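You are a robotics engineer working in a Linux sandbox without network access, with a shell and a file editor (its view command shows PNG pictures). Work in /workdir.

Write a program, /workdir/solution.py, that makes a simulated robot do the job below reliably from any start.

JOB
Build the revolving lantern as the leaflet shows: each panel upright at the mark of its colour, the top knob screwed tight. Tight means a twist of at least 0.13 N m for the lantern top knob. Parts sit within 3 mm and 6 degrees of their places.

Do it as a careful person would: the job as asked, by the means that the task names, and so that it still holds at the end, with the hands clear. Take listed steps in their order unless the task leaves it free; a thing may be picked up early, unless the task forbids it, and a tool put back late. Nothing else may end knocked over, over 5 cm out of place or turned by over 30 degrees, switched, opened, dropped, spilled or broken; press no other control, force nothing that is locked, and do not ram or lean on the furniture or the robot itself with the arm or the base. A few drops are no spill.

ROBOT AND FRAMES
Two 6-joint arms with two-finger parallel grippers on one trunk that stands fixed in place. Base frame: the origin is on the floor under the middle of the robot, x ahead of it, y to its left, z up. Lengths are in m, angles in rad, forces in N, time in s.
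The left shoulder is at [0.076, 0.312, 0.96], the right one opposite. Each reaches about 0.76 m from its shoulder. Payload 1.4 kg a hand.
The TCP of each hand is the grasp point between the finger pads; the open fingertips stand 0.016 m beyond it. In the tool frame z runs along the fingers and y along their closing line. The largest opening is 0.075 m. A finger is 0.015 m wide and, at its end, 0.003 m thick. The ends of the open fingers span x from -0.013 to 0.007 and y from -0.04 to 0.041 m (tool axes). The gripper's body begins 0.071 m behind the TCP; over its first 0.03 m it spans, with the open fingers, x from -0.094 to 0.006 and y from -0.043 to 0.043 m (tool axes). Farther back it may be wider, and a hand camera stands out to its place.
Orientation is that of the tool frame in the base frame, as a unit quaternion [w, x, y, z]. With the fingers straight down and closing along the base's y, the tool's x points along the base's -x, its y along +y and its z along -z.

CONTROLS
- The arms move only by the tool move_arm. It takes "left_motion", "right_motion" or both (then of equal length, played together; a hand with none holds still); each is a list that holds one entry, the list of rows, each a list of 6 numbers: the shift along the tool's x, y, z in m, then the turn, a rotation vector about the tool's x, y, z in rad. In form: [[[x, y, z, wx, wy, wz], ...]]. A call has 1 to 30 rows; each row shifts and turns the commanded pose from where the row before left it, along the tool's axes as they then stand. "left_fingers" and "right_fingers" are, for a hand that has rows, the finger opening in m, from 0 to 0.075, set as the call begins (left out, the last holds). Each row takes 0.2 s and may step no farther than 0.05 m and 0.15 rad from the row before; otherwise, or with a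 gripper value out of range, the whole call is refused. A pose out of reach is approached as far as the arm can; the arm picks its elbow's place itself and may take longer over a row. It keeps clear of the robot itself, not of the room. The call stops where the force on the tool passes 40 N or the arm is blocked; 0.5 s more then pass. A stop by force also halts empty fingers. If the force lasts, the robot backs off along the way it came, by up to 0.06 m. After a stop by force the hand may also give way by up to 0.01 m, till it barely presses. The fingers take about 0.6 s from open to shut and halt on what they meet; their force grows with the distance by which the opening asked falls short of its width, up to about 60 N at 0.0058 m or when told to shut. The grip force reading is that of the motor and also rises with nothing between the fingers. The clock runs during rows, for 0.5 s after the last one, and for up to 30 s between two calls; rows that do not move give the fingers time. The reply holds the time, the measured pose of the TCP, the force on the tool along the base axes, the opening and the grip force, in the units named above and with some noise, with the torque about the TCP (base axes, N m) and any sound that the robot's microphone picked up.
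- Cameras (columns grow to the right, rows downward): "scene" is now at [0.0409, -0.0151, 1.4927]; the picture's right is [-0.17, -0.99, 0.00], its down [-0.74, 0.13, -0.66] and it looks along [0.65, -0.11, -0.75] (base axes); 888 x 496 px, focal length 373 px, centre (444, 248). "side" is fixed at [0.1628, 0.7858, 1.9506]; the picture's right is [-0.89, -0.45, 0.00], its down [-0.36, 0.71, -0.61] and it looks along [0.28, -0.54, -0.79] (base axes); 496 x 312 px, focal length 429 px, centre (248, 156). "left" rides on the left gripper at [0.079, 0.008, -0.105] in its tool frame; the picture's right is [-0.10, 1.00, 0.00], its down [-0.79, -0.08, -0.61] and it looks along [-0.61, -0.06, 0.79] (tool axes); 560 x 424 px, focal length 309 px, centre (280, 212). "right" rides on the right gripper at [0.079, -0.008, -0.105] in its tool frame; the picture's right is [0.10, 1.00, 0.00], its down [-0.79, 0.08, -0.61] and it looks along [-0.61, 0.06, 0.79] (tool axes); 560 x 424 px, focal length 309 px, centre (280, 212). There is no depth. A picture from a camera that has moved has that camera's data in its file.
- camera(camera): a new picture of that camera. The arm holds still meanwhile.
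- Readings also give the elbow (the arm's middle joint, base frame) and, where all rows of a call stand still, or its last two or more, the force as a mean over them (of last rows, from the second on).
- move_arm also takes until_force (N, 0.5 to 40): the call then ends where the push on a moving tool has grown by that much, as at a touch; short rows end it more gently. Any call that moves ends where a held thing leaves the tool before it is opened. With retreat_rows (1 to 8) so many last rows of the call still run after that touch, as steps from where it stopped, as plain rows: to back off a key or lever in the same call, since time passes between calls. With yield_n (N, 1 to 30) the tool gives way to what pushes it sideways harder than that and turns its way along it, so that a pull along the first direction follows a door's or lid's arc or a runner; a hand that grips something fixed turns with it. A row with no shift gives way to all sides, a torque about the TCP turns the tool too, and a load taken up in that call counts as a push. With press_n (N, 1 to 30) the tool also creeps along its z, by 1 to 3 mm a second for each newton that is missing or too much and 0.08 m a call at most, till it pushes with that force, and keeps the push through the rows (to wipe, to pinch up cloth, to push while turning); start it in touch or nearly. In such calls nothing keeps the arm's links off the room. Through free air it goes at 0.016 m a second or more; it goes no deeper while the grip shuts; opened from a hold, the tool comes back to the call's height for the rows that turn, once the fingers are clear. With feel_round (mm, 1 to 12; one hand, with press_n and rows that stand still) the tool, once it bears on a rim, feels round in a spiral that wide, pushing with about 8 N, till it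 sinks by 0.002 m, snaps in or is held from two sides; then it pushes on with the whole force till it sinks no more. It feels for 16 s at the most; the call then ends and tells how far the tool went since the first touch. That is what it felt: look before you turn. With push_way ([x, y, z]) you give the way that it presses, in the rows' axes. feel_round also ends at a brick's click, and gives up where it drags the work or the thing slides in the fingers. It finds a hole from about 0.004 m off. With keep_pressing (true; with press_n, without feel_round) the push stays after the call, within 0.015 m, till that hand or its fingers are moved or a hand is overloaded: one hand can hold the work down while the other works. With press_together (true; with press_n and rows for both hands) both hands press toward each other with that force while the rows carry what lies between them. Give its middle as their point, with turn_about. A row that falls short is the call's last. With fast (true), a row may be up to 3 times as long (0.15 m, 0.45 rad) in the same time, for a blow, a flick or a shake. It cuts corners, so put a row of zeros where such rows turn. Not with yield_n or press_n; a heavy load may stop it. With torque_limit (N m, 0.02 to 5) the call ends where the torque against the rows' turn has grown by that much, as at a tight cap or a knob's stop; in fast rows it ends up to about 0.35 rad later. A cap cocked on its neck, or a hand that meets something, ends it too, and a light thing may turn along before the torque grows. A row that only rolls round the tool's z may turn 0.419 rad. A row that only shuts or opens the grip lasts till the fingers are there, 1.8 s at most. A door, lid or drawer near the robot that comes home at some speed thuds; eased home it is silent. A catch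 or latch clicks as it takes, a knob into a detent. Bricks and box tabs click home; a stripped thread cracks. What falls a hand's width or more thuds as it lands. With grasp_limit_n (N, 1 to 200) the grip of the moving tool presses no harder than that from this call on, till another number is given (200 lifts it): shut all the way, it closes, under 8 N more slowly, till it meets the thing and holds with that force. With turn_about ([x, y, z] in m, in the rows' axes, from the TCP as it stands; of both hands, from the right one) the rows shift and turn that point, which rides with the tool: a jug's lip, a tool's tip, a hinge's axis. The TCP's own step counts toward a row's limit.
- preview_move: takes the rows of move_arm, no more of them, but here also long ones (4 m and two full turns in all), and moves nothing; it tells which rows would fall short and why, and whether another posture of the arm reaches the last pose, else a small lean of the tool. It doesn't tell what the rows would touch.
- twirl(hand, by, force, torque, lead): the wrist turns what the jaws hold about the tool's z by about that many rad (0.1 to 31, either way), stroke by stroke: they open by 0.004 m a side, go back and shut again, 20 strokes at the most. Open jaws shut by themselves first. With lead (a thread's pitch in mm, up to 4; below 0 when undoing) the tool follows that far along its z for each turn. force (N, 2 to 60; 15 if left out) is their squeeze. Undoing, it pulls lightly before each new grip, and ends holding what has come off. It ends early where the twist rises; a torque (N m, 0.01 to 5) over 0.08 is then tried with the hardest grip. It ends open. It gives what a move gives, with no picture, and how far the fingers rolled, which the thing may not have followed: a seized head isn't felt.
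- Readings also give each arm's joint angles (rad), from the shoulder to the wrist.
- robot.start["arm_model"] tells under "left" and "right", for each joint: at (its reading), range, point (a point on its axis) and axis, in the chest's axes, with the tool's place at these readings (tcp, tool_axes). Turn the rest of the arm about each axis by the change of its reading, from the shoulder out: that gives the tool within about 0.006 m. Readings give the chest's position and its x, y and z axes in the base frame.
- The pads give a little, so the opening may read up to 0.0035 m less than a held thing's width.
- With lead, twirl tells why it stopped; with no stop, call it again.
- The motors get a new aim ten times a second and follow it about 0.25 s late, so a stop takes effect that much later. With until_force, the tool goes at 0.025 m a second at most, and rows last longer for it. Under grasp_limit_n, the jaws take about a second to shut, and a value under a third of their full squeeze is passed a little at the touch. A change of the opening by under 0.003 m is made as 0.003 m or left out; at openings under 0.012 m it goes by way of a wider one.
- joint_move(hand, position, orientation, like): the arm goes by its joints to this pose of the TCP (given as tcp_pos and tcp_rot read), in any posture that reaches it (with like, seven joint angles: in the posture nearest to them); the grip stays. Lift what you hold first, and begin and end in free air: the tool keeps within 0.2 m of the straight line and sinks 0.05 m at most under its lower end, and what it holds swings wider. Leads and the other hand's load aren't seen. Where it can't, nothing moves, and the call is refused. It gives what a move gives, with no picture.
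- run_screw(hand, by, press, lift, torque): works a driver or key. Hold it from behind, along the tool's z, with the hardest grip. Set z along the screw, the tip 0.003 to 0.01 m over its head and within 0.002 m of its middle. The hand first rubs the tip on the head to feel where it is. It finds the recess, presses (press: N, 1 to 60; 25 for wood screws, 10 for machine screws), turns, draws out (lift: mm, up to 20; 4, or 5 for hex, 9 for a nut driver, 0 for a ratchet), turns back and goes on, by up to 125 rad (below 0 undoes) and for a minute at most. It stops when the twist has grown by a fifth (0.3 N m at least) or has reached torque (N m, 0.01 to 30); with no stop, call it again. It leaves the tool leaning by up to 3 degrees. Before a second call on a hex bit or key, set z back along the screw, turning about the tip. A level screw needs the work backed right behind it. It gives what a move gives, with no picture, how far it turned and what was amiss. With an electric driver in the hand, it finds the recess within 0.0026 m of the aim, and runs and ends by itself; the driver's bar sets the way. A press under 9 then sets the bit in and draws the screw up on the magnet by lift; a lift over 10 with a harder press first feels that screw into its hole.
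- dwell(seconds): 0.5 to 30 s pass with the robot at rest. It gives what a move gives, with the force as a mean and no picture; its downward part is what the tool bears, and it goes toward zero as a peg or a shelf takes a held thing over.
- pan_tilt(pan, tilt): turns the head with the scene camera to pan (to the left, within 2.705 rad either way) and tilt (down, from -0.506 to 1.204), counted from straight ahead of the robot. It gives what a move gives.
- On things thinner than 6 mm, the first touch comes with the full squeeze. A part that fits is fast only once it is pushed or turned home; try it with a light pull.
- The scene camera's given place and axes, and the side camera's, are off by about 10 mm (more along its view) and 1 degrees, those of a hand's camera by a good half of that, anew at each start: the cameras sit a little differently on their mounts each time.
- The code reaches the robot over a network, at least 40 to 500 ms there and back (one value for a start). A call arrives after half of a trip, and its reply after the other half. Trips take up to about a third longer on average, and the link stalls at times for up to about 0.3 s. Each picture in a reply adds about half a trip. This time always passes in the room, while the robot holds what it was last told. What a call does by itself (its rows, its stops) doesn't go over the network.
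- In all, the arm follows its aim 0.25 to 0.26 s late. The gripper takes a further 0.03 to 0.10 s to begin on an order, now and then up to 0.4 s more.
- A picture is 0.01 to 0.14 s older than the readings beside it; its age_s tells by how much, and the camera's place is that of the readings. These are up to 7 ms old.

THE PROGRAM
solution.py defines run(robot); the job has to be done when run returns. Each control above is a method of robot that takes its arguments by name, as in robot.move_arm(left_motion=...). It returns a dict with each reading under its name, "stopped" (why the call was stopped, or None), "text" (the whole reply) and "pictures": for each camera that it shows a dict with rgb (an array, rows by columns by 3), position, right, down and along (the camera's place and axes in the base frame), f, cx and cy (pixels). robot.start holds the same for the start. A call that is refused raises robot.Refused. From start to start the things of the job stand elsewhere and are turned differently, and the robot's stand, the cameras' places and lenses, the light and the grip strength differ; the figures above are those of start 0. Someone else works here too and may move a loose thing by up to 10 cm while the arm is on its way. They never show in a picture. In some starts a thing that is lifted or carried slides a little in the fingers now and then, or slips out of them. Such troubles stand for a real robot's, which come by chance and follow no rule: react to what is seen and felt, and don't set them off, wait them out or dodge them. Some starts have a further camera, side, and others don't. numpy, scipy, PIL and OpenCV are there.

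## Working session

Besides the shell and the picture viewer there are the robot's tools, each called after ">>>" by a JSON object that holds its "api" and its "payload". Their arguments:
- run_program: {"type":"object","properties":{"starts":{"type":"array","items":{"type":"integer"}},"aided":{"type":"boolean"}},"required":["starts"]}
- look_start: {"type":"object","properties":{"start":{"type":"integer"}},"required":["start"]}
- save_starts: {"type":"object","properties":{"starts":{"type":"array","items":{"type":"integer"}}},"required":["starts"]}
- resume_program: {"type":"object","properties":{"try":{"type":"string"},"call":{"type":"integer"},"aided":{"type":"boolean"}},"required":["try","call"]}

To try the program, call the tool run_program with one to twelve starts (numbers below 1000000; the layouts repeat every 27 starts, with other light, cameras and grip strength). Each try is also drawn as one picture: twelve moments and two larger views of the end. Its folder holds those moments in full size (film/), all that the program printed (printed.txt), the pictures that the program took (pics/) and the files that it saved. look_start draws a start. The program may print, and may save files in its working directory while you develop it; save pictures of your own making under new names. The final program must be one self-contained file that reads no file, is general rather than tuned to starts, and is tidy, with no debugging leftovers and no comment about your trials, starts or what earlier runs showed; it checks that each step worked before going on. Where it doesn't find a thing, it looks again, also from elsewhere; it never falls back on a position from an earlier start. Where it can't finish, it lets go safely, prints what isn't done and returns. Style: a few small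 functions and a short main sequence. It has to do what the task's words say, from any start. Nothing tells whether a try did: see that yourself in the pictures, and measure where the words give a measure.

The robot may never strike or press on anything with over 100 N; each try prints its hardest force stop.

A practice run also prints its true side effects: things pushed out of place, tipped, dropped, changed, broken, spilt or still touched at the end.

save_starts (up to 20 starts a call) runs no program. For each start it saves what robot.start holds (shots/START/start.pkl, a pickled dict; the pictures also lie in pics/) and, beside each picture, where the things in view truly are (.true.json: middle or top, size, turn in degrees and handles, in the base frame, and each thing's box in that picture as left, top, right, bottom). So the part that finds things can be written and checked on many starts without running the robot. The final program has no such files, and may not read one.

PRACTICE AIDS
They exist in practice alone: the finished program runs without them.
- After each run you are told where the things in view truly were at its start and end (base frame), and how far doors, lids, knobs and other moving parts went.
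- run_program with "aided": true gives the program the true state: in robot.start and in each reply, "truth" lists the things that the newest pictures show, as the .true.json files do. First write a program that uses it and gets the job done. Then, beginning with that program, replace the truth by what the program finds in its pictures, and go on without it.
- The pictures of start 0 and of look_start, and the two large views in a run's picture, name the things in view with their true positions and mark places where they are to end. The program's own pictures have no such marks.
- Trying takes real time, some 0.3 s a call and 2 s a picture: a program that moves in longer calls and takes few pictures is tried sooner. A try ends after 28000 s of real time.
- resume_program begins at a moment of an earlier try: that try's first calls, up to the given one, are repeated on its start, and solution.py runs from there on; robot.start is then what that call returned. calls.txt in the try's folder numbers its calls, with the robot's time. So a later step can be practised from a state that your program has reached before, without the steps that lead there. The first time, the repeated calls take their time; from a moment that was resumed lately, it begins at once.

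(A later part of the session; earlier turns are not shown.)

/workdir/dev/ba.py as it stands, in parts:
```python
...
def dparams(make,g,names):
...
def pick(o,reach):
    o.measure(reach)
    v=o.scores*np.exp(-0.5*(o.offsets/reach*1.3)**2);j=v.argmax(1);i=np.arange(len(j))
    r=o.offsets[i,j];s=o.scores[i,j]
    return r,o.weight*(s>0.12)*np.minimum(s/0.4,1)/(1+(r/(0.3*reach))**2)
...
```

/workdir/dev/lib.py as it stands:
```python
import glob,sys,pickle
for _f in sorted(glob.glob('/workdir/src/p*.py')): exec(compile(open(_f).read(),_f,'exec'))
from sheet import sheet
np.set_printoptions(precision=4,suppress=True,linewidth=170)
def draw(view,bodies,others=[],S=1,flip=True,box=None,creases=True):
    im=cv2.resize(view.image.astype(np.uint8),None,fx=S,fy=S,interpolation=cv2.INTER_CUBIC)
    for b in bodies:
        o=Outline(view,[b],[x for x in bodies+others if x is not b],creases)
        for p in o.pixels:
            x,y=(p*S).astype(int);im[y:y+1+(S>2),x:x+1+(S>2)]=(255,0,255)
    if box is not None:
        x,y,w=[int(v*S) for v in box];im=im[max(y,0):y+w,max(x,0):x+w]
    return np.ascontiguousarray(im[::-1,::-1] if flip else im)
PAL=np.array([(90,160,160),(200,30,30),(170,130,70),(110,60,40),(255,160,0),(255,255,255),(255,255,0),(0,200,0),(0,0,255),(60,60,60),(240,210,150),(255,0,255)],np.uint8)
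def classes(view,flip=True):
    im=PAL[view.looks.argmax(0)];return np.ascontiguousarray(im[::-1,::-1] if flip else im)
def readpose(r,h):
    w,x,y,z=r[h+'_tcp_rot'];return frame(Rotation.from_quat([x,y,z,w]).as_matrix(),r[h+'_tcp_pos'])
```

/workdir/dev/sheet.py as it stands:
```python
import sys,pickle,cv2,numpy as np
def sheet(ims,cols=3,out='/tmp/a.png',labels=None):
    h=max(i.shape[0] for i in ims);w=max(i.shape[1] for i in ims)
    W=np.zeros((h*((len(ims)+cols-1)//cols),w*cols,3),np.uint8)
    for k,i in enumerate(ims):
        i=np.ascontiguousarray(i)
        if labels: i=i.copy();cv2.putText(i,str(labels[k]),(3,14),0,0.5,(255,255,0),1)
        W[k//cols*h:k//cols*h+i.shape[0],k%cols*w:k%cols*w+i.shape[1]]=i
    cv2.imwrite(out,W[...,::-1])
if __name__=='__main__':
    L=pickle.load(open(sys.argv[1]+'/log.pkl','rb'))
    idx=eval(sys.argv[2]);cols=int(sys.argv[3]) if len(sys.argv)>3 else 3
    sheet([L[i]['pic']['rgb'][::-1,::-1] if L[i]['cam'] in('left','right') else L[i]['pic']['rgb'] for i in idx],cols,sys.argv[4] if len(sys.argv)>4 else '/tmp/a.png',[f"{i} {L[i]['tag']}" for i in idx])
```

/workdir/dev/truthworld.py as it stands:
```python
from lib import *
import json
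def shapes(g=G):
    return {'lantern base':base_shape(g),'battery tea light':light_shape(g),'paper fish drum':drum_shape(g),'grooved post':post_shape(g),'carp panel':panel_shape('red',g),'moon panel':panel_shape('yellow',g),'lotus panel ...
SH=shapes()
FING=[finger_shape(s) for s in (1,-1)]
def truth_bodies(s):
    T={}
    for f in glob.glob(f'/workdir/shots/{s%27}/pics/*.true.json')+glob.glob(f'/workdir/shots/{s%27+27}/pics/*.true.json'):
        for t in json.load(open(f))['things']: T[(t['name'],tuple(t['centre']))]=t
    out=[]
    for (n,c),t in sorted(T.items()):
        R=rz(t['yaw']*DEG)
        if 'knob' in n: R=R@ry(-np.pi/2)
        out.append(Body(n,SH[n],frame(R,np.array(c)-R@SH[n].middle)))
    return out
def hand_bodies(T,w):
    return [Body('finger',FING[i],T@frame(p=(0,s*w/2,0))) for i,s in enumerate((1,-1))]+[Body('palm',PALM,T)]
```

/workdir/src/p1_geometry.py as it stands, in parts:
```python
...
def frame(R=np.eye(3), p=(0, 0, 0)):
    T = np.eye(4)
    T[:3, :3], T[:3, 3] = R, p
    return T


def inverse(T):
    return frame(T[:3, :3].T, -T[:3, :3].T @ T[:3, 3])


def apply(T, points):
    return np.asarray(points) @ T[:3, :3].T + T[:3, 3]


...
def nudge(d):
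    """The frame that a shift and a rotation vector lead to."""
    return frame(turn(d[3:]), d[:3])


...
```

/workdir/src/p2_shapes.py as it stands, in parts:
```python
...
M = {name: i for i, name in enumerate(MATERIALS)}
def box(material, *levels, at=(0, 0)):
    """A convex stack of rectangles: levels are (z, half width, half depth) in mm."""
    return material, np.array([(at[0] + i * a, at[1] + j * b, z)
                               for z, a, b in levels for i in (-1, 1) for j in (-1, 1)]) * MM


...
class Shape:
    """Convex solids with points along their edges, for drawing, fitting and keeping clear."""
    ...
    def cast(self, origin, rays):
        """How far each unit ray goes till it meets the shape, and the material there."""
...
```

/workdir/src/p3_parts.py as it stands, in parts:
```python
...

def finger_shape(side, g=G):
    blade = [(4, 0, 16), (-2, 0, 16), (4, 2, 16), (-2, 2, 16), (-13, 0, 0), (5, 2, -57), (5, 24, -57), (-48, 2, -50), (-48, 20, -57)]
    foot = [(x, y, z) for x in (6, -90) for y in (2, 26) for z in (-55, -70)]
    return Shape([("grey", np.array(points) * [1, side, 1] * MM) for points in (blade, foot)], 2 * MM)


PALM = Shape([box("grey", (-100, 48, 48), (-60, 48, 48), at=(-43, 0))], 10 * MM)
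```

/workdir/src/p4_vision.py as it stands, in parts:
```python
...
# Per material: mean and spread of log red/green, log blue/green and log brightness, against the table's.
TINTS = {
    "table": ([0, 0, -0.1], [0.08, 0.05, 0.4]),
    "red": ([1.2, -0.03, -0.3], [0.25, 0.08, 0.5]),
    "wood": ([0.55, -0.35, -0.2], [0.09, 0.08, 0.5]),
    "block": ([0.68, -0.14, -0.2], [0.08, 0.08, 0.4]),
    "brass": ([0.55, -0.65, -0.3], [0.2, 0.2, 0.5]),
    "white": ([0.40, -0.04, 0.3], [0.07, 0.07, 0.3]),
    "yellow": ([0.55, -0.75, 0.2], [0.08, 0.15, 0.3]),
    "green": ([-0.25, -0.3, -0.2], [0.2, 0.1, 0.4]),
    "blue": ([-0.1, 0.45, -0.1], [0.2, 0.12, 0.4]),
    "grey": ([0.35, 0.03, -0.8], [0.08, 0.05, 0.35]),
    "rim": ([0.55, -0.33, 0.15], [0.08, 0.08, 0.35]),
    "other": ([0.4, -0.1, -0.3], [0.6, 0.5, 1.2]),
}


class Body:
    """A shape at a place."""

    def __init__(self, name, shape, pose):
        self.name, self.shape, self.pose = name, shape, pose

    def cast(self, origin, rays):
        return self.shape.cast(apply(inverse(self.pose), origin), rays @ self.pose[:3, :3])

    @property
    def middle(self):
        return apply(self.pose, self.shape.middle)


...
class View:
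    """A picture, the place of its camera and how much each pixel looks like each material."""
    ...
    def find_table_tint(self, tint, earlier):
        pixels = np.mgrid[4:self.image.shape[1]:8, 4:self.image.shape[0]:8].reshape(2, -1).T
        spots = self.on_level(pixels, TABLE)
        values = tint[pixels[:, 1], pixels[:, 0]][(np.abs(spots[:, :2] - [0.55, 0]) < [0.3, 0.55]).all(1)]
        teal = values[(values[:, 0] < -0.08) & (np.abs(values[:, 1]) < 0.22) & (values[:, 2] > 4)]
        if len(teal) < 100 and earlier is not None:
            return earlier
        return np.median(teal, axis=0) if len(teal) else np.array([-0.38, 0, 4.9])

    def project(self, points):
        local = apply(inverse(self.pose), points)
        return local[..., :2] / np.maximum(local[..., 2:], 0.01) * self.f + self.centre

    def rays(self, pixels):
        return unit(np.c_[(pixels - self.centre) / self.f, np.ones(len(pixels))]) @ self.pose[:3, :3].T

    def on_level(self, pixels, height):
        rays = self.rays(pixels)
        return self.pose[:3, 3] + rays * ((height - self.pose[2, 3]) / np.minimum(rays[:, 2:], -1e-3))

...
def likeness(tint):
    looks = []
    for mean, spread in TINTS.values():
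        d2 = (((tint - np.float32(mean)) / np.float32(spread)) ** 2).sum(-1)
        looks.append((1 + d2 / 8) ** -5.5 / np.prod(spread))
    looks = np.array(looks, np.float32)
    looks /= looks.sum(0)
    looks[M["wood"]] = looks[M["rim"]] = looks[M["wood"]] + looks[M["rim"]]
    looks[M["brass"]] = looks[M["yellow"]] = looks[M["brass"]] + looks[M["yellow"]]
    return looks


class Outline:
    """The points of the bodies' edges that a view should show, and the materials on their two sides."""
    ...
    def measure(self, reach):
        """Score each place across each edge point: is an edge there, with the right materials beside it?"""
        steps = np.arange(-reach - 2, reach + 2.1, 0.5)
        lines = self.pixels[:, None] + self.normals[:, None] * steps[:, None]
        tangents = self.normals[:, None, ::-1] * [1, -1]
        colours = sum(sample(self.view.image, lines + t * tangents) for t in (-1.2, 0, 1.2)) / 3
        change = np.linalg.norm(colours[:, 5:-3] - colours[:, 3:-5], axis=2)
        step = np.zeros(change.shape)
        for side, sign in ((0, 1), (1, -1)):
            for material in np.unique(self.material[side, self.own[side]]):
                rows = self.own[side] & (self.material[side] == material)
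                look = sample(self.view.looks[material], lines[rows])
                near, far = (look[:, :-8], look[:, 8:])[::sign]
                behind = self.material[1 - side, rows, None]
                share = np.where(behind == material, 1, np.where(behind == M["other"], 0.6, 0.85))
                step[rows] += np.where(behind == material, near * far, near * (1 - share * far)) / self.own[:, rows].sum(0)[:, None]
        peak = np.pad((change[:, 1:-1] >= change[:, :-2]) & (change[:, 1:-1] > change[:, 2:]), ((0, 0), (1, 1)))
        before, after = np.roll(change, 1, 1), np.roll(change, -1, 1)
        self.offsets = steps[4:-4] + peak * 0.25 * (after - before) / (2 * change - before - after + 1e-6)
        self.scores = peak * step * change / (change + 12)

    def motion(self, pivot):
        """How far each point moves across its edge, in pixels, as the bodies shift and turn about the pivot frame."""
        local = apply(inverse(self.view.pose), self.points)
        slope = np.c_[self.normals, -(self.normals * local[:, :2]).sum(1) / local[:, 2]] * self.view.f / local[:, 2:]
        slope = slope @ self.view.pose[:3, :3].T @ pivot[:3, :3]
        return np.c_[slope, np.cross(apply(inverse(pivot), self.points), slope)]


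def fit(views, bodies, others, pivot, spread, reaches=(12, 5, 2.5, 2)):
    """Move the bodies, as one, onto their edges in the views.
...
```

```bash
cd /workdir/dev; cat > tints.py <<'E'
from truthworld import *
D=pickle.load(open('ba.pkl','rb'));S=shapes(D['g']);logs={};rows=[];rng=np.random.default_rng(0)
def collect(v,B,tag,n=9000,m=2.0):
    H,W=v.image.shape[:2];px=np.c_[rng.integers(3,W-3,n),rng.integers(3,H-3,n)]+.5
    for b in B:   # extra points on small things
        c=v.project(b.shape.corners@b.pose[:3,:3].T+b.pose[:3,3]);lo,hi=np.maximum(c.min(0),3),np.minimum(c.max(0),[W-3,H-3])
        if (hi>lo).all() and b.name not in('finger','palm'): px=np.r_[px,np.floor(rng.uniform(lo,hi,(500,2)))+.5]
    res=[cast(B+v.screens,v.pose[:3,3],v.rays(px+d)) for d in ((0,0),(m,0),(-m,0),(0,m),(0,-m))]
    mat=res[0][1].copy();own=res[0][2];ok=np.all([(r[1]==mat)&(r[2]==own) for r in res],0)
    far=np.all([cast(v.screens,v.pose[:3,3],v.rays(px+d))[2]<0 for d in ((25,0),(-25,0),(0,-25))],0) if v.screens else np.ones(len(px),bool)
    deep=np.all([cast(v.screens,v.pose[:3,3],v.rays(px+d))[2]>=0 for d in ((12,0),(-12,0),(0,-12))],0) if v.screens else ~far
    sp=v.on_level(px,TABLE);tb=(own<0)&(np.abs(sp[:,:2]-[.52,0.03])<[.2,.5]).all(1);mat[tb]=M['table']
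    ok&=np.where(own>=len(B),deep,far)&(mat!=M['other'])
    t=v.tint[px[:,1].astype(int),px[:,0].astype(int)];names=np.array([b.name for b in B+v.screens]+['table'])[own]
    return [(tag,n_,m_,*t_,*v.table_tint) for n_,m_,t_ in zip(names[ok],mat[ok],t[ok])]
if __name__=='__main__':
  for (run,i,h,q,rd),read,pose,s in D['views']:
    if run not in logs: logs={run:pickle.load(open(f'/workdir/runs/{run}/log.pkl','rb'))}
    v=View(logs[run][i]['pic']);tool=readpose(rd,h);mv=pose@inverse(v.pose);v.pose=pose
    v.screens=hand_bodies(mv@tool,rd[h+'_gripper_width'])
    rows+=collect(v,[Body(n,S[n],p) for n,p in D['worlds'][s]],f'{s}{h}',4000)
  # start pictures of all starts
  for s in range(2,30):
    st=pickle.load(open(f'/workdir/shots/{s}/start.pkl','rb'))
    for h in SIDE:
        v=View(st['pictures'][h]);tool=readpose(st,h);v.screens=hand_bodies(tool,.075);B=truth_bodies(s)
        r=fit([v],B,[],tool,[.012]*3+[.07]*3,(40,20,10,5,2.5,2))
        if r[0]>.5 and r[1]>150: rows+=collect(v,B,f'{s}{h}',4000,2.5)
  A=dict(tag=np.array([r[0] for r in rows]),name=np.array([r[1] for r in rows]),mat=np.array([r[2] for r in rows]),x=np.array([r[3:] for r in rows],'f4'))
  pickle.dump(A,open('tints.pkl','wb'));print(len(rows),len(set(A['tag'])))
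E
time python3 tints.py; cat > /tmp/m.py <<'E'
import sys;sys.path.insert(0,'/workdir/dev')
from lib import *
A=pickle.load(open('tints.pkl','rb'))
ims=[np.zeros((800,800,3),np.uint8) for _ in range(2)]
rng=np.random.default_rng(0)
for k,n in enumerate(MATERIALS[:-1]):
    x=A['x'][A['mat']==k];print(n,len(x),np.median(x[:,:3],0).round(2),((np.percentile(x[:,:3],84,0)-np.percentile(x[:,:3],16,0))/2).round(2))
    x=x[rng.choice(len(x),2500)]
    for im,(a,b) in zip(ims,((x[:,0]*320+250,300-x[:,1]*360),(x[:,0]*320+250,250-x[:,2]*300))):
        im[np.clip(b,0,799).astype(int),np.clip(a,0,799).astype(int)]=PAL[k] if n!='grey' else (130,130,130)
for t in sorted(set(A['tag']))[:22]:
    m=A['tag']==t;print(t,np.median(A['x'][m,3:],0).round(2),*[(n,np.median(A['x'][m&(A['mat']==M[n]),:3],0).round(2)) for n in('grey','red','wood','block') if (m&(A['mat']==M[n])).sum()>20])
sheet(ims,2)
E
python3 /tmp/m.py
```

```text
688533 51
table 211863 [-0.    0.   -0.01] [0.03 0.01 0.11]
red 61270 [ 0.96 -0.08 -0.35] [0.11 0.03 0.17]
wood 42818 [ 0.43 -0.38 -0.42] [0.04 0.07 0.34]
block 64539 [ 0.51 -0.2  -0.41] [0.04 0.04 0.24]
brass 20743 [ 0.38 -0.53 -0.45] [0.09 0.08 0.23]
white 41946 [ 0.28 -0.09  0.2 ] [0.06 0.08 0.32]
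yellow 8492 [ 0.44 -0.75 -0.11] [0.07 0.1  0.27]
green 8319 [-0.23 -0.33 -0.61] [0.29 0.12 0.33]
blue 8082 [-0.13  0.37 -0.49] [0.23 0.22 0.26]
grey 213397 [ 0.26 -0.02 -0.73] [0.04 0.03 0.34]
rim 7064 [ 0.42 -0.35 -0.19] [0.03 0.04 0.23]
0left [-0.3  -0.02  5.01] ('grey', array([ 0.26, -0.03, -0.8 ], dtype=float32)) ('red', array([ 0.99, -0.08, -0.39], dtype=float32)) ('wood', array([ 0.45, -0.36, -0.43], dtype=float32)) ('block', array([ 0.51, -0.18, -0.4 ], dtype=float32))
0right [-0.28 -0.01  4.99] ('grey', array([ 0.27, -0.01, -0.7 ], dtype=float32)) ('red', array([ 0.97, -0.08, -0.32], dtype=float32)) ('wood', array([ 0.44, -0.38, -0.48], dtype=float32)) ('block', array([ 0.5 , -0.19, -0.37], dtype=float32))
10left [-0.28  0.    4.97] ('grey', array([ 0.27, -0.04, -0.73], dtype=float32)) ('red', array([ 0.94, -0.07, -0.23], dtype=float32)) ('wood', array([ 0.43, -0.37, -0.27], dtype=float32)) ('block', array([ 0.53, -0.19, -0.24], dtype=float32))
10right [-0.35  0.05  4.96] ('grey', array([ 0.27, -0.02, -0.62], dtype=float32)) ('red', array([ 0.99, -0.08, -0.27], dtype=float32)) ('block', array([ 0.52, -0.19, -0.32], dtype=float32))
11left [-0.27 -0.02  4.9 ] ('grey', array([ 0.26, -0.04, -0.8 ], dtype=float32)) ('red', array([ 0.96, -0.06, -0.22], dtype=float32)) ('wood', array([ 0.45, -0.42, -0.56], dtype=float32)) ('block', array([ 0.54, -0.18, -0.22], dtype=float32))
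11right [-0.23 -0.03  5.03] ('grey', array([ 0.28, -0.  , -0.63], dtype=float32)) ('red', array([ 0.99, -0.08, -0.36], dtype=float32)) ('block', array([ 0.52, -0.21, -0.46], dtype=float32))
12left [-0.25 -0.01  4.87] ('grey', array([ 0.25, -0.  , -0.69], dtype=float32)) ('red', array([ 0.97, -0.1 , -0.44], dtype=float32)) ('wood', array([ 0.41, -0.39, -0.39], dtype=float32)) ('block', array([ 0.52, -0.22, -0.38], dtype=float32))
12right [-0.25  0.    4.74] ('grey', array([ 0.26, -0.01, -0.67], dtype=float32)) ('red', array([ 0.89, -0.08, -0.36], dtype=float32)) ('block', array([ 0.5 , -0.18, -0.47], dtype=float32))
13left [-0.29  0.01  5.02] ('grey', array([ 0.19, -0.04, -0.96], dtype=float32)) ('red', array([ 0.98, -0.08, -0.37], dtype=float32)) ('wood', array([ 0.43, -0.35, -0.26], dtype=float32)) ('block', array([ 0.53, -0.2 , -0.38], dtype=float32))
14left [-0.24 -0.    4.67] ('grey', array([ 0.27, -0.01, -0.53], dtype=float32)) ('red', array([ 0.94, -0.09, -0.32], dtype=float32)) ('wood', array([ 0.42, -0.4 , -0.35], dtype=float32)) ('block', array([ 0.51, -0.23, -0.37], dtype=float32))
14right [-0.24 -0.    4.88] ('grey', array([ 0.26, -0.01, -0.64], dtype=float32)) ('red', array([ 0.94, -0.09, -0.3 ], dtype=float32)) ('block', array([ 0.52, -0.19, -0.32], dtype=float32))
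15left [-0.24 -0.04  4.87] ('grey', array([ 0.27,  0.01, -0.62], dtype=float32)) ('red', array([ 0.98, -0.09, -0.38], dtype=float32)) ('wood', array([ 0.44, -0.38, -0.43], dtype=float32)) ('block', array([ 0.52, -0.2 , -0.48], dtype=float32))
15right [-0.26 -0.09  5.  ] ('grey', array([ 0.27,  0.01, -0.56], dtype=float32)) ('red', array([ 1.  , -0.08, -0.34], dtype=float32)) ('wood', array([ 0.42, -0.41, -0.65], dtype=float32)) ('block', array([ 0.5 , -0.2 , -0.48], dtype=float32))
16left [-0.29 -0.01  4.98] ('grey', array([ 0.26, -0.  , -0.62], dtype=float32)) ('red', array([ 0.99, -0.07, -0.3 ], dtype=float32)) ('block', array([ 0.52, -0.17, -0.12], dtype=float32))
16right [-0.28 -0.01  4.82] ('grey', array([ 0.27, -0.04, -0.99], dtype=float32)) ('red', array([ 0.97, -0.06, -0.19], dtype=float32)) ('block', array([ 0.55, -0.2 , -0.3 ], dtype=float32))
17left [-0.34  0.05  5.17] ('grey', array([ 0.27, -0.01, -0.73], dtype=float32)) ('red', array([ 1.01, -0.07, -0.35], dtype=float32)) ('wood', array([ 0.44, -0.39, -0.47], dtype=float32)) ('block', array([ 0.56, -0.18, -0.25], dtype=float32))
17right [-0.27 -0.02  5.01] ('grey', array([ 0.3 , -0.  , -0.67], dtype=float32)) ('red', array([ 1.  , -0.07, -0.31], dtype=float32)) ('block', array([ 0.56, -0.21, -0.36], dtype=float32))
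18left [-0.23 -0.02  5.04] ('grey', array([ 0.27, -0.01, -0.74], dtype=float32)) ('red', array([ 0.98, -0.09, -0.4 ], dtype=float32)) ('wood', array([ 0.43, -0.38, -0.46], dtype=float32)) ('block', array([ 0.5 , -0.19, -0.41], dtype=float32))
18right [-0.22 -0.03  4.95] ('grey', array([ 0.27, -0.  , -0.8 ], dtype=float32)) ('red', array([ 0.95, -0.07, -0.35], dtype=float32)) ('block', array([ 0.52, -0.21, -0.44], dtype=float32))
19left [-0.29 -0.01  4.9 ] ('grey', array([ 0.25, -0.  , -0.59], dtype=float32)) ('red', array([ 0.95, -0.08, -0.39], dtype=float32)) ('wood', array([ 0.43, -0.37, -0.41], dtype=float32)) ('block', array([ 0.49, -0.19, -0.41], dtype=float32))
19right [-0.21 -0.06  5.05] ('grey', array([ 0.26, -0.  , -0.73], dtype=float32)) ('block', array([ 0.51, -0.15, -0.29], dtype=float32))
1left [-0.25 -0.01  5.  ] ('grey', array([ 0.24, -0.02, -0.77], dtype=float32)) ('red', array([ 0.92, -0.08, -0.37], dtype=float32)) ('wood', array([ 0.42, -0.39, -0.5 ], dtype=float32)) ('block', array([ 0.51, -0.21, -0.42], dtype=float32))
real	1m2.513s
user	1m8.969s
sys	0m0.958s
```

View /tmp/a.png

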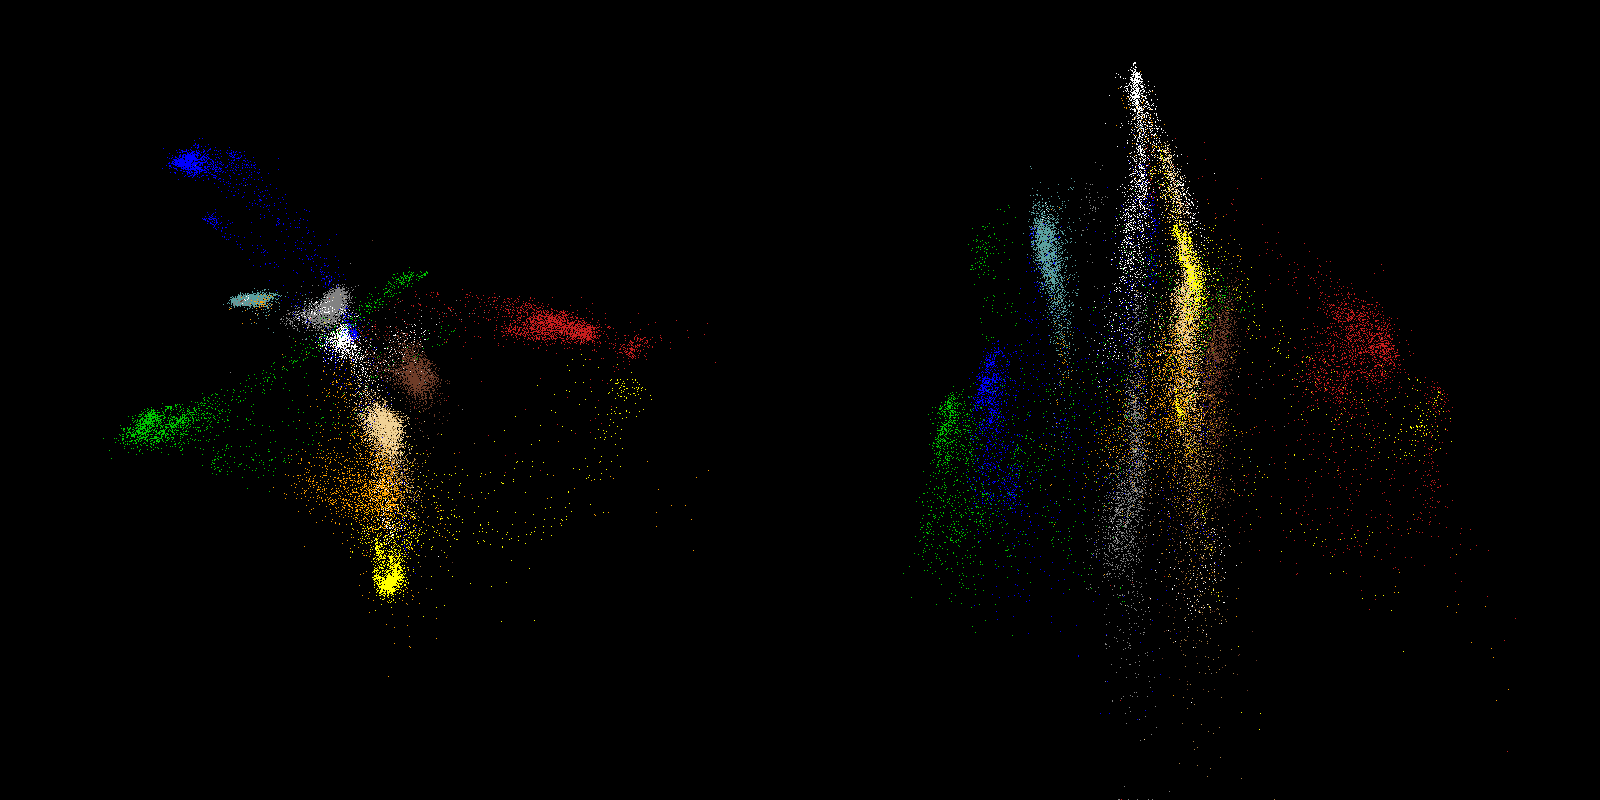

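```bash
cd /workdir; python3 - <<'E'
import re
s=open('src/p4_vision.py').read()
a=s.index('TINTS = {');b=s.index('class Body')
s=s[:a]+'''TINTS = {
    "table": ([0.01, 0.0, -0.1], [0.05, 0.035, 0.3]),
    "red": ([0.92, -0.08, -0.35], [0.19, 0.05, 0.35]),
    "wood": ([0.43, -0.38, -0.35], [0.05, 0.07, 0.45]),
    "block": ([0.51, -0.19, -0.4], [0.05, 0.05, 0.3]),
    "brass": ([0.35, -0.54, -0.45], [0.12, 0.09, 0.35]),
    "white": ([0.28, -0.07, 0.2], [0.06, 0.06, 0.25]),
    "yellow": ([0.44, -0.72, -0.05], [0.06, 0.11, 0.3]),
    "green": ([-0.2, -0.31, -0.5], [0.14, 0.07, 0.35]),
    "blue": ([-0.12, 0.34, -0.4], [0.12, 0.1, 0.35]),
    "grey": ([0.25, -0.02, -0.85], [0.06, 0.045, 0.3]),
    "other": ([0.4, -0.1, -0.3], [0.6, 0.5, 1.2]),
}


'''+s[b:]
s=s.replace('''    looks[M["wood"]] = looks[M["rim"]] = looks[M["wood"]] + looks[M["rim"]]
    looks[M["brass"]] = looks[M["yellow"]] = looks[M["brass"]] + looks[M["yellow"]]
''','''    wood, brass, yellow = looks[[M["wood"], M["brass"], M["yellow"]]]
    looks[[M["wood"], M["brass"], M["yellow"]]] = wood + 0.7 * brass, brass + 0.7 * (wood + yellow), yellow + 0.7 * brass
''')
s=s.replace("np.array([-0.38, 0, 4.9])","np.array([-0.26, 0, 4.95])")
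s=s.replace('''                near, far = (look[:, :-8], look[:, 8:])[::sign]
''','''                near = np.maximum(*((look[:, :-8], look[:, 2:-6]), (look[:, 8:], look[:, 6:-2]))[side])
                far = (look[:, 8:], look[:, :-8])[side]
''').replace("for side, sign in ((0, 1), (1, -1)):","for side in (0, 1):")
open('src/p4_vision.py','w').write(s)
s=open('src/p2_shapes.py').read().replace('"rim", ','');open('src/p2_shapes.py','w').write(s)
s=open('src/p3_parts.py').read().replace('"rim"','"wood"')
s=s.replace("MARKS =","""G.update({'bh': 21.37, 'hole': 56.21, 'hs': 5.26, 'mk': 68.27, 'ml': 30.28, 'mw': 5.91, 'mb': 2.12, 'rec': 25.87, 'rr': 15.94, 'rod': 2.8, 'top': 175.79, 'cz': 106.21, 'ch': 3.06, 'cr': 6.8, 'rh': 9.04, 'rhs': 5.61, 'win': 28.13, 'ws': 16.07, 'boss': 11.76, 'rho': 3.77, 'lh': 17.06, 'fr': 3.55, 'dh': 52.15, 'hub': 7.79, 'pg': 2.81, 'p0': 13.0, 'p1': 133.02, 'pt': 4.92, 'pc': 3.23, 'pl': 2.44, 'rl': 4, 'rc': 1.2, 'at': 2.07, 'af': 6.28, 'kr': 12.25, 'kb': 16.04, 'kn': 6.52, 'k1': 20.86, 'kf': 7.32, 'k2': 25.39})
F = dict(xf0=4, xb0=-2, t0=2, z1=0, xf1=4.5, xb1=-12, t1=4.5, g1=0.3, xf2=5, xb2=-42, t2=21, g2=2, zt=16)
MARKS =""")
a=s.index('def finger_shape');b=s.index('PALM')
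s=s[:a]+'''def finger_shape(side, g=F):
    def level(z, xf, xb, inner, t):
        return [(xf, inner, z), (xf, t, z), (xb, inner, z), (xb, inner + 1.5, z)]
    a, b, c = level(g['zt'], g['xf0'], g['xb0'], 0, g['t0']), level(g['z1'], g['xf1'], g['xb1'], g['g1'], g['t1']), level(-48, g['xf2'], g['xb2'], g['g2'], g['t2'])
    return Shape([("grey", np.array(points) * [1, side, 1] * MM) for points in (a + b, b + c)], 1 * MM)


KNUCKLE = Shape([box("grey", (-72, 49, 15), (-46, 49, 15), at=(-42, 0))], 10 * MM)
'''+s[b:]
open('src/p3_parts.py','w').write(s)
s=open('dev/truthworld.py').read()
s=s.replace("+[Body('palm',PALM,T)]","+[Body('palm',PALM,T)]+[Body('palm',KNUCKLE,T@frame(p=(0,s*(w/2+.013),0))) for s in (1,-1)]")
open('dev/truthworld.py','w').write(s)
s=open('dev/lib.py').read().replace(",(240,210,150)","");open('dev/lib.py','w').write(s)
E
cd dev; cat > bafinger.py <<'E'
from ba import *
groups=[]
for run in ('005_start1','005_start8'):
    L=pickle.load(open(f'/workdir/runs/{run}/log.pkl','rb'))
    for h,idx in (('left',[1,2,3,4,5,21,22]),('right',[6,7,8,9,10,40,41])): groups.append([(L[i]['pic'],readpose(L[i]['read'],h),L[i]['read'][h+'_gripper_width'],h) for i in idx])
for s in range(30):
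    st=pickle.load(open(f'/workdir/shots/{s}/start.pkl','rb'))
    if s not in(1,8):
      for h in SIDE: groups.append([(st['pictures'][h],readpose(st,h),st[h+'_gripper_width'],h)])
GV=[]
for gr in groups:
    vs=[]
    for pic,T,w,h in gr:
        v=View(pic);v.pose=inverse(T)@v.pose;v.w=w;v.h=h;v.nom=v.pose.copy();del v.tint;vs.append(v)
    v=vs[0];B=hand_bodies(np.eye(4),v.w)
    r=fit([v],B[:2],B[2:],v.pose,[.005,.005,.01]+[.008]*3,(30,15,8,4,2.5))
    for x in vs: x.pose=inverse(B[0].pose@frame(p=(0,-v.w/2,0)))@v.nom
    GV.append(vs)
g=dict(F);names=[k for k in g if k!='zt']
mk=lambda g:{s:finger_shape(s,g) for s in (1,-1)}
for it,reach in enumerate((8,6,4,3,3,2.5,2.5,2.5,2.5)):
    S,D=dparams(mk,g,names);N=6*len(GV)+len(names);H=np.zeros((N,N));y=np.zeros(N);res=[]
    for k,vs in enumerate(GV):
        for v in vs:
            B=hand_bodies(np.eye(4),v.w);B[0].shape,B[1].shape=S[1],S[-1]
            for b,s in zip(B,(1,-1)):
                o=Outline(v,[b],[x for x in B if x is not b])
                r,w=pick(o,reach);Jb=o.motion(b.pose);ii=cKDTree(S[s].points).query(apply(inverse(b.pose),o.points))[1]
                J=np.c_[-o.motion(v.pose),np.array([(Jb[:,:3]*D[s][n][ii]).sum(1) for n in names]).T];c=np.r_[6*k+np.arange(6),6*len(GV)+np.arange(len(names))]
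                H[np.ix_(c,c)]+=J.T@(J*w[:,None]);y[c]+=J.T@(w*r);res.append((w@r**2,w.sum(),o.weight.sum()))
        c=6*k+np.arange(6);sg=np.array([.004,.004,.008]+[.007]*3);H[c,c]+=1/sg**2;y[c]-=gap(v.nom,v.pose)/sg**2
    c=6*len(GV)+np.arange(len(names));H[c,c]+=.3
    d=np.linalg.solve(H,y)
    for k,vs in enumerate(GV):
        for v in vs: v.pose=v.pose@nudge(d[6*k:6*k+6])
    for n,x in zip(names,d[c]): g[n]+=x
    r=np.sum(res,0);print(it,np.sqrt(r[0]/r[1]),r[1]/r[2],{n:round(float(g[n]),2) for n in names})
X=np.array([gap(vs[0].nom,vs[0].pose) for vs in GV])*([1e3]*3+[1/DEG]*3);print(X.mean(0),X.std(0));print(X[:8])
for vs in GV[:4]: print(vs[0].h,gap(vs[0].nom,vs[0].pose)*([1e3]*3+[1/DEG]*3),vs[0].nom.round(4).tolist())
ims=[]
for v in (GV[0][0],GV[0][2],GV[0][3],GV[3][0],GV[3][1],GV[10][0]):
    B=hand_bodies(np.eye(4),v.w);B[0].shape,B[1].shape=S[1],S[-1];ims.append(draw(v,B[:2],B[2:],2,box=(100,130,360),creases=False)[-460:])
sheet(ims,2)
E
time python3 bafinger.py
```

```text
0 1.5069580813408114 0.635544594174862 {'xf0': 6.29, 'xb0': 2.28, 't0': 2.64, 'z1': 1.14, 'xf1': 6.16, 'xb1': -8.66, 't1': 4.37, 'g1': -0.81, 'xf2': 7.86, 'xb2': -52.27, 't2': 19.47, 'g2': 2.12}
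1 1.0126513169779865 0.7192706162523376 {'xf0': 7.13, 'xb0': 0.52, 't0': 3.01, 'z1': 4.76, 'xf1': 5.11, 'xb1': -9.59, 't1': 4.96, 'g1': -0.92, 'xf2': 9.21, 'xb2': -62.33, 't2': 19.7, 'g2': 3.36}
2 0.6881806596538078 0.7269605520577707 {'xf0': 6.65, 'xb0': -2.67, 't0': 3.08, 'z1': 5.42, 'xf1': 3.4, 'xb1': -10.73, 't1': 5.73, 'g1': -0.84, 'xf2': 9.32, 'xb2': -64.48, 't2': 19.6, 'g2': 3.57}
3 0.4909594860694805 0.7334985443580383 {'xf0': 6.17, 'xb0': -4.08, 't0': 3.18, 'z1': 5.51, 'xf1': 2.13, 'xb1': -11.76, 't1': 6.31, 'g1': -0.69, 'xf2': 9.06, 'xb2': -64.62, 't2': 19.61, 'g2': 3.48}
4 0.43947869543410245 0.764922231238075 {'xf0': 5.9, 'xb0': -4.55, 't0': 3.24, 'z1': 5.29, 'xf1': 1.5, 'xb1': -12.49, 't1': 6.64, 'g1': -0.61, 'xf2': 8.81, 'xb2': -64.85, 't2': 19.74, 'g2': 3.49}
5 0.369304464037782 0.7496778175150711 {'xf0': 5.75, 'xb0': -4.71, 't0': 3.29, 'z1': 5.15, 'xf1': 1.17, 'xb1': -13.07, 't1': 6.81, 'g1': -0.53, 'xf2': 8.61, 'xb2': -64.77, 't2': 19.87, 'g2': 3.45}
6 0.3568265259283082 0.7578579174972603 {'xf0': 5.68, 'xb0': -4.8, 't0': 3.31, 'z1': 4.93, 'xf1': 1.05, 'xb1': -13.49, 't1': 6.9, 'g1': -0.49, 'xf2': 8.48, 'xb2': -64.81, 't2': 19.97, 'g2': 3.45}
7 0.3517440917477024 0.7615853466581759 {'xf0': 5.64, 'xb0': -4.87, 't0': 3.32, 'z1': 4.67, 'xf1': 1.03, 'xb1': -13.82, 't1': 6.96, 'g1': -0.46, 'xf2': 8.4, 'xb2': -64.88, 't2': 20.05, 'g2': 3.47}
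8 0.34807488945148163 0.7638192080692704 {'xf0': 5.62, 'xb0': -4.91, 't0': 3.32, 'z1': 4.38, 'xf1': 1.03, 'xb1': -14.08, 't1': 7.03, 'g1': -0.45, 'xf2': 8.35, 'xb2': -65.03, 't2': 20.1, 'g2': 3.51}
[ 0.1196 -0.0656  0.2293 -0.0104  0.0323  0.0396] [3.1796 3.0196 6.3367 0.2657 0.2869 0.3535]
[[ -1.8072   4.0278   2.4149  -0.2081   0.7797   0.461 ]
 [ -2.4741  -4.8363  -1.7911   0.227   -0.4882   0.6157]
 [  1.8155   5.9309   5.3291  -0.2643   0.0494  -0.5085]
 [ -0.7222   1.5924   2.6431   0.024    0.0314   0.0393]
 [  0.5003  -0.2675   5.7986   0.0682   0.0078  -0.0025]
 [  4.5024   2.7319 -12.7305   0.1707   0.0492   0.2174]
 [ -2.8873   0.6963   5.2978   0.1211   0.0293   0.2143]
 [ -1.8751  -2.9106   5.4369   0.3336  -0.5612   0.2012]]
left [-1.8072  4.0278  2.4149 -0.2081  0.7797  0.461 ] [[-0.0976, -0.787, -0.6091, 0.0787], [0.9952, -0.077, -0.06, 0.0077], [0.0003, -0.6121, 0.7908, -0.1041], [0.0, 0.0, 0.0, 1.0]]
right [-2.4741 -4.8363 -1.7911  0.227  -0.4882  0.6157] [[0.0959, -0.7874, -0.609, 0.0791], [0.9954, 0.076, 0.0585, -0.0085], [0.0002, -0.6118, 0.791, -0.1045], [0.0, 0.0, 0.0, 1.0]]
left [ 1.8155  5.9309  5.3291 -0.2643  0.0494 -0.5085] [[-0.0973, -0.7862, -0.6103, 0.079], [0.9952, -0.0786, -0.0575, 0.0074], [-0.0028, -0.613, 0.7901, -0.1043], [0.0, 0.0, 0.0, 1.0]]
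right [-0.7222  1.5924  2.6431  0.024   0.0314  0.0393] [[0.0984, -0.7862, -0.61, 0.08], [0.9951, 0.0774, 0.0607, -0.008], [-0.0005, -0.6131, 0.79, -0.1044], [0.0, 0.0, 0.0, 1.0]]
real	0m16.640s
user	0m14.034s
sys	0m2.773s
```

View /tmp/a.png

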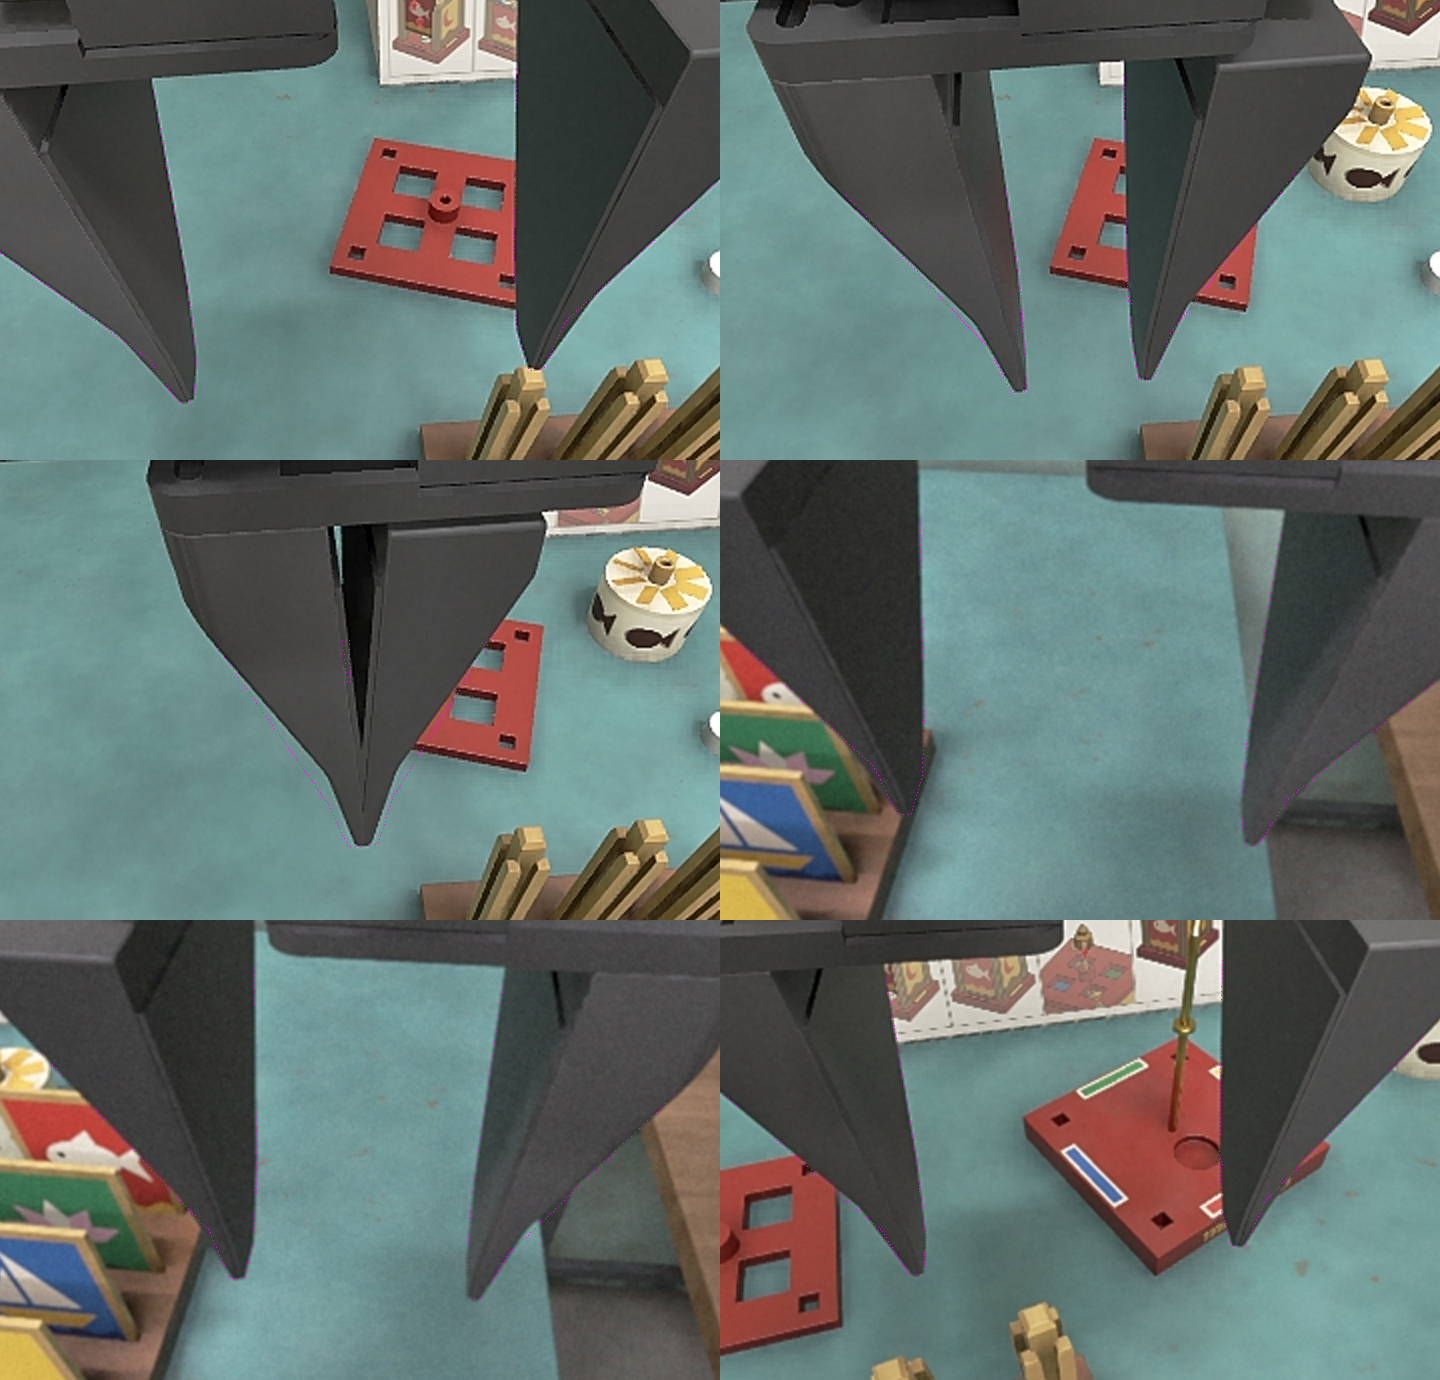

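```bash
cd /workdir; python3 - <<'E'
s=open('src/p3_parts.py').read()
a=s.index('F = dict');b=s.index('MARKS')
s=s[:a]+'''F = dict(ax=4, ay=2, az=16, bx=4, by=0, bz=16, cx=-2, cy=0, cz=15, dx=5, dy=5, dz=1, ex=-10, ey=0, ez=4, fx=6, fy=20, gx=-52, gy=2)
'''+s[b:]
a=s.index('def finger_shape');b=s.index('KNUCKLE')
s=s[:a]+'''def finger_shape(side, g=F):
    A, B, C, D, E = ([g[n + k] for k in "xyz"] for n in "abcde")
    mid = [D[0], 0.3, D[2]]
    return Shape([("grey", np.array(points) * [1, side, 1] * MM) for points in ([A, B, C, D, E, mid], [D, E, mid, [g['fx'], g['fy'], -48], [g['gx'], g['gy'], -48], [g['fx'], 3, -48]])], 1 * MM)


'''+s[b:]
open('src/p3_parts.py','w').write(s)
s=open('dev/bafinger.py').read()
s=s.replace("if k!='zt'","if k not in ('az',)").replace("r,w=pick(o,reach);","r,w=pick(o,reach);w=w*(1 if len(vs)>1 else .15);").replace("(8,6,4,3,3,2.5,2.5,2.5,2.5)","(8,6,6,4,4,3,3,3,2.5,2.5,2.5,2.5,2.5,2.5)")
open('dev/bafinger.py','w').write(s)
E
cd dev; python3 bafinger.py | tail -16 | cut -c1-330
```

```text
11 0.2850180310888848 0.34889717355364996 {'ax': 6.07, 'ay': 2.34, 'bx': 5.29, 'by': -0.12, 'bz': 16.0, 'cx': -4.84, 'cy': -0.05, 'cz': 16.28, 'dx': 6.96, 'dy': 6.77, 'dz': -12.26, 'ex': -14.21, 'ey': -0.25, 'ez': 6.0, 'fx': 7.89, 'fy': 20.72, 'gx': -60.51, 'gy': 2.36}
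12 0.28361422926205326 0.3496373372853427 {'ax': 6.08, 'ay': 2.35, 'bx': 5.33, 'by': -0.12, 'bz': 15.96, 'cx': -4.85, 'cy': -0.04, 'cz': 16.26, 'dx': 6.98, 'dy': 6.77, 'dz': -12.29, 'ex': -14.42, 'ey': -0.24, 'ez': 5.68, 'fx': 7.92, 'fy': 20.71, 'gx': -60.45, 'gy': 2.36}
13 0.2820975113400836 0.34982358848625145 {'ax': 6.08, 'ay': 2.36, 'bx': 5.35, 'by': -0.13, 'bz': 15.92, 'cx': -4.87, 'cy': -0.04, 'cz': 16.23, 'dx': 7.0, 'dy': 6.77, 'dz': -12.32, 'ex': -14.6, 'ey': -0.23, 'ez': 5.4, 'fx': 7.95, 'fy': 20.69, 'gx': -60.48, 'gy': 2.38}
[ 0.1636 -0.1009  0.5274  0.0168  0.011   0.0308] [3.1987 3.0045 6.2895 0.142  0.1907 0.2989]
[[ -1.5931   3.9787   2.7101  -0.1517   0.6938   0.5518]
 [ -2.548   -4.9825  -1.3552   0.141   -0.468    0.4847]
 [  2.1397   5.9717   5.5964  -0.1301  -0.0855  -0.3673]
 [ -0.9169   1.4734   2.9667   0.0088   0.104   -0.0847]
 [  0.5104  -0.3557   6.0216   0.1094  -0.003    0.0498]
 [  4.2816   2.3446 -12.2832   0.0249   0.1088   0.0803]
 [ -2.8313   0.4759   5.5701   0.0569   0.0027   0.2406]
 [ -2.6687  -3.112    5.6711   0.2176  -0.2638  -0.0328]]
left [-1.5931  3.9787  2.7101 -0.1517  0.6938  0.5518] [[-0.0976, -0.787, -0.6091, 0.0787], [0.9952, -0.077, -0.06, 0.0077], [0.0003, -0.6121, 0.7908, -0.1041], [0.0, 0.0, 0.0, 1.0]]
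right [-2.548  -4.9825 -1.3552  0.141  -0.468   0.4847] [[0.0959, -0.7874, -0.609, 0.0791], [0.9954, 0.076, 0.0585, -0.0085], [0.0002, -0.6118, 0.791, -0.1045], [0.0, 0.0, 0.0, 1.0]]
left [ 2.1397  5.9717  5.5964 -0.1301 -0.0855 -0.3673] [[-0.0973, -0.7862, -0.6103, 0.079], [0.9952, -0.0786, -0.0575, 0.0074], [-0.0028, -0.613, 0.7901, -0.1043], [0.0, 0.0, 0.0, 1.0]]
right [-0.9169  1.4734  2.9667  0.0088  0.104  -0.0847] [[0.0984, -0.7862, -0.61, 0.08], [0.9951, 0.0774, 0.0607, -0.008], [-0.0005, -0.6131, 0.79, -0.1044], [0.0, 0.0, 0.0, 1.0]]
```

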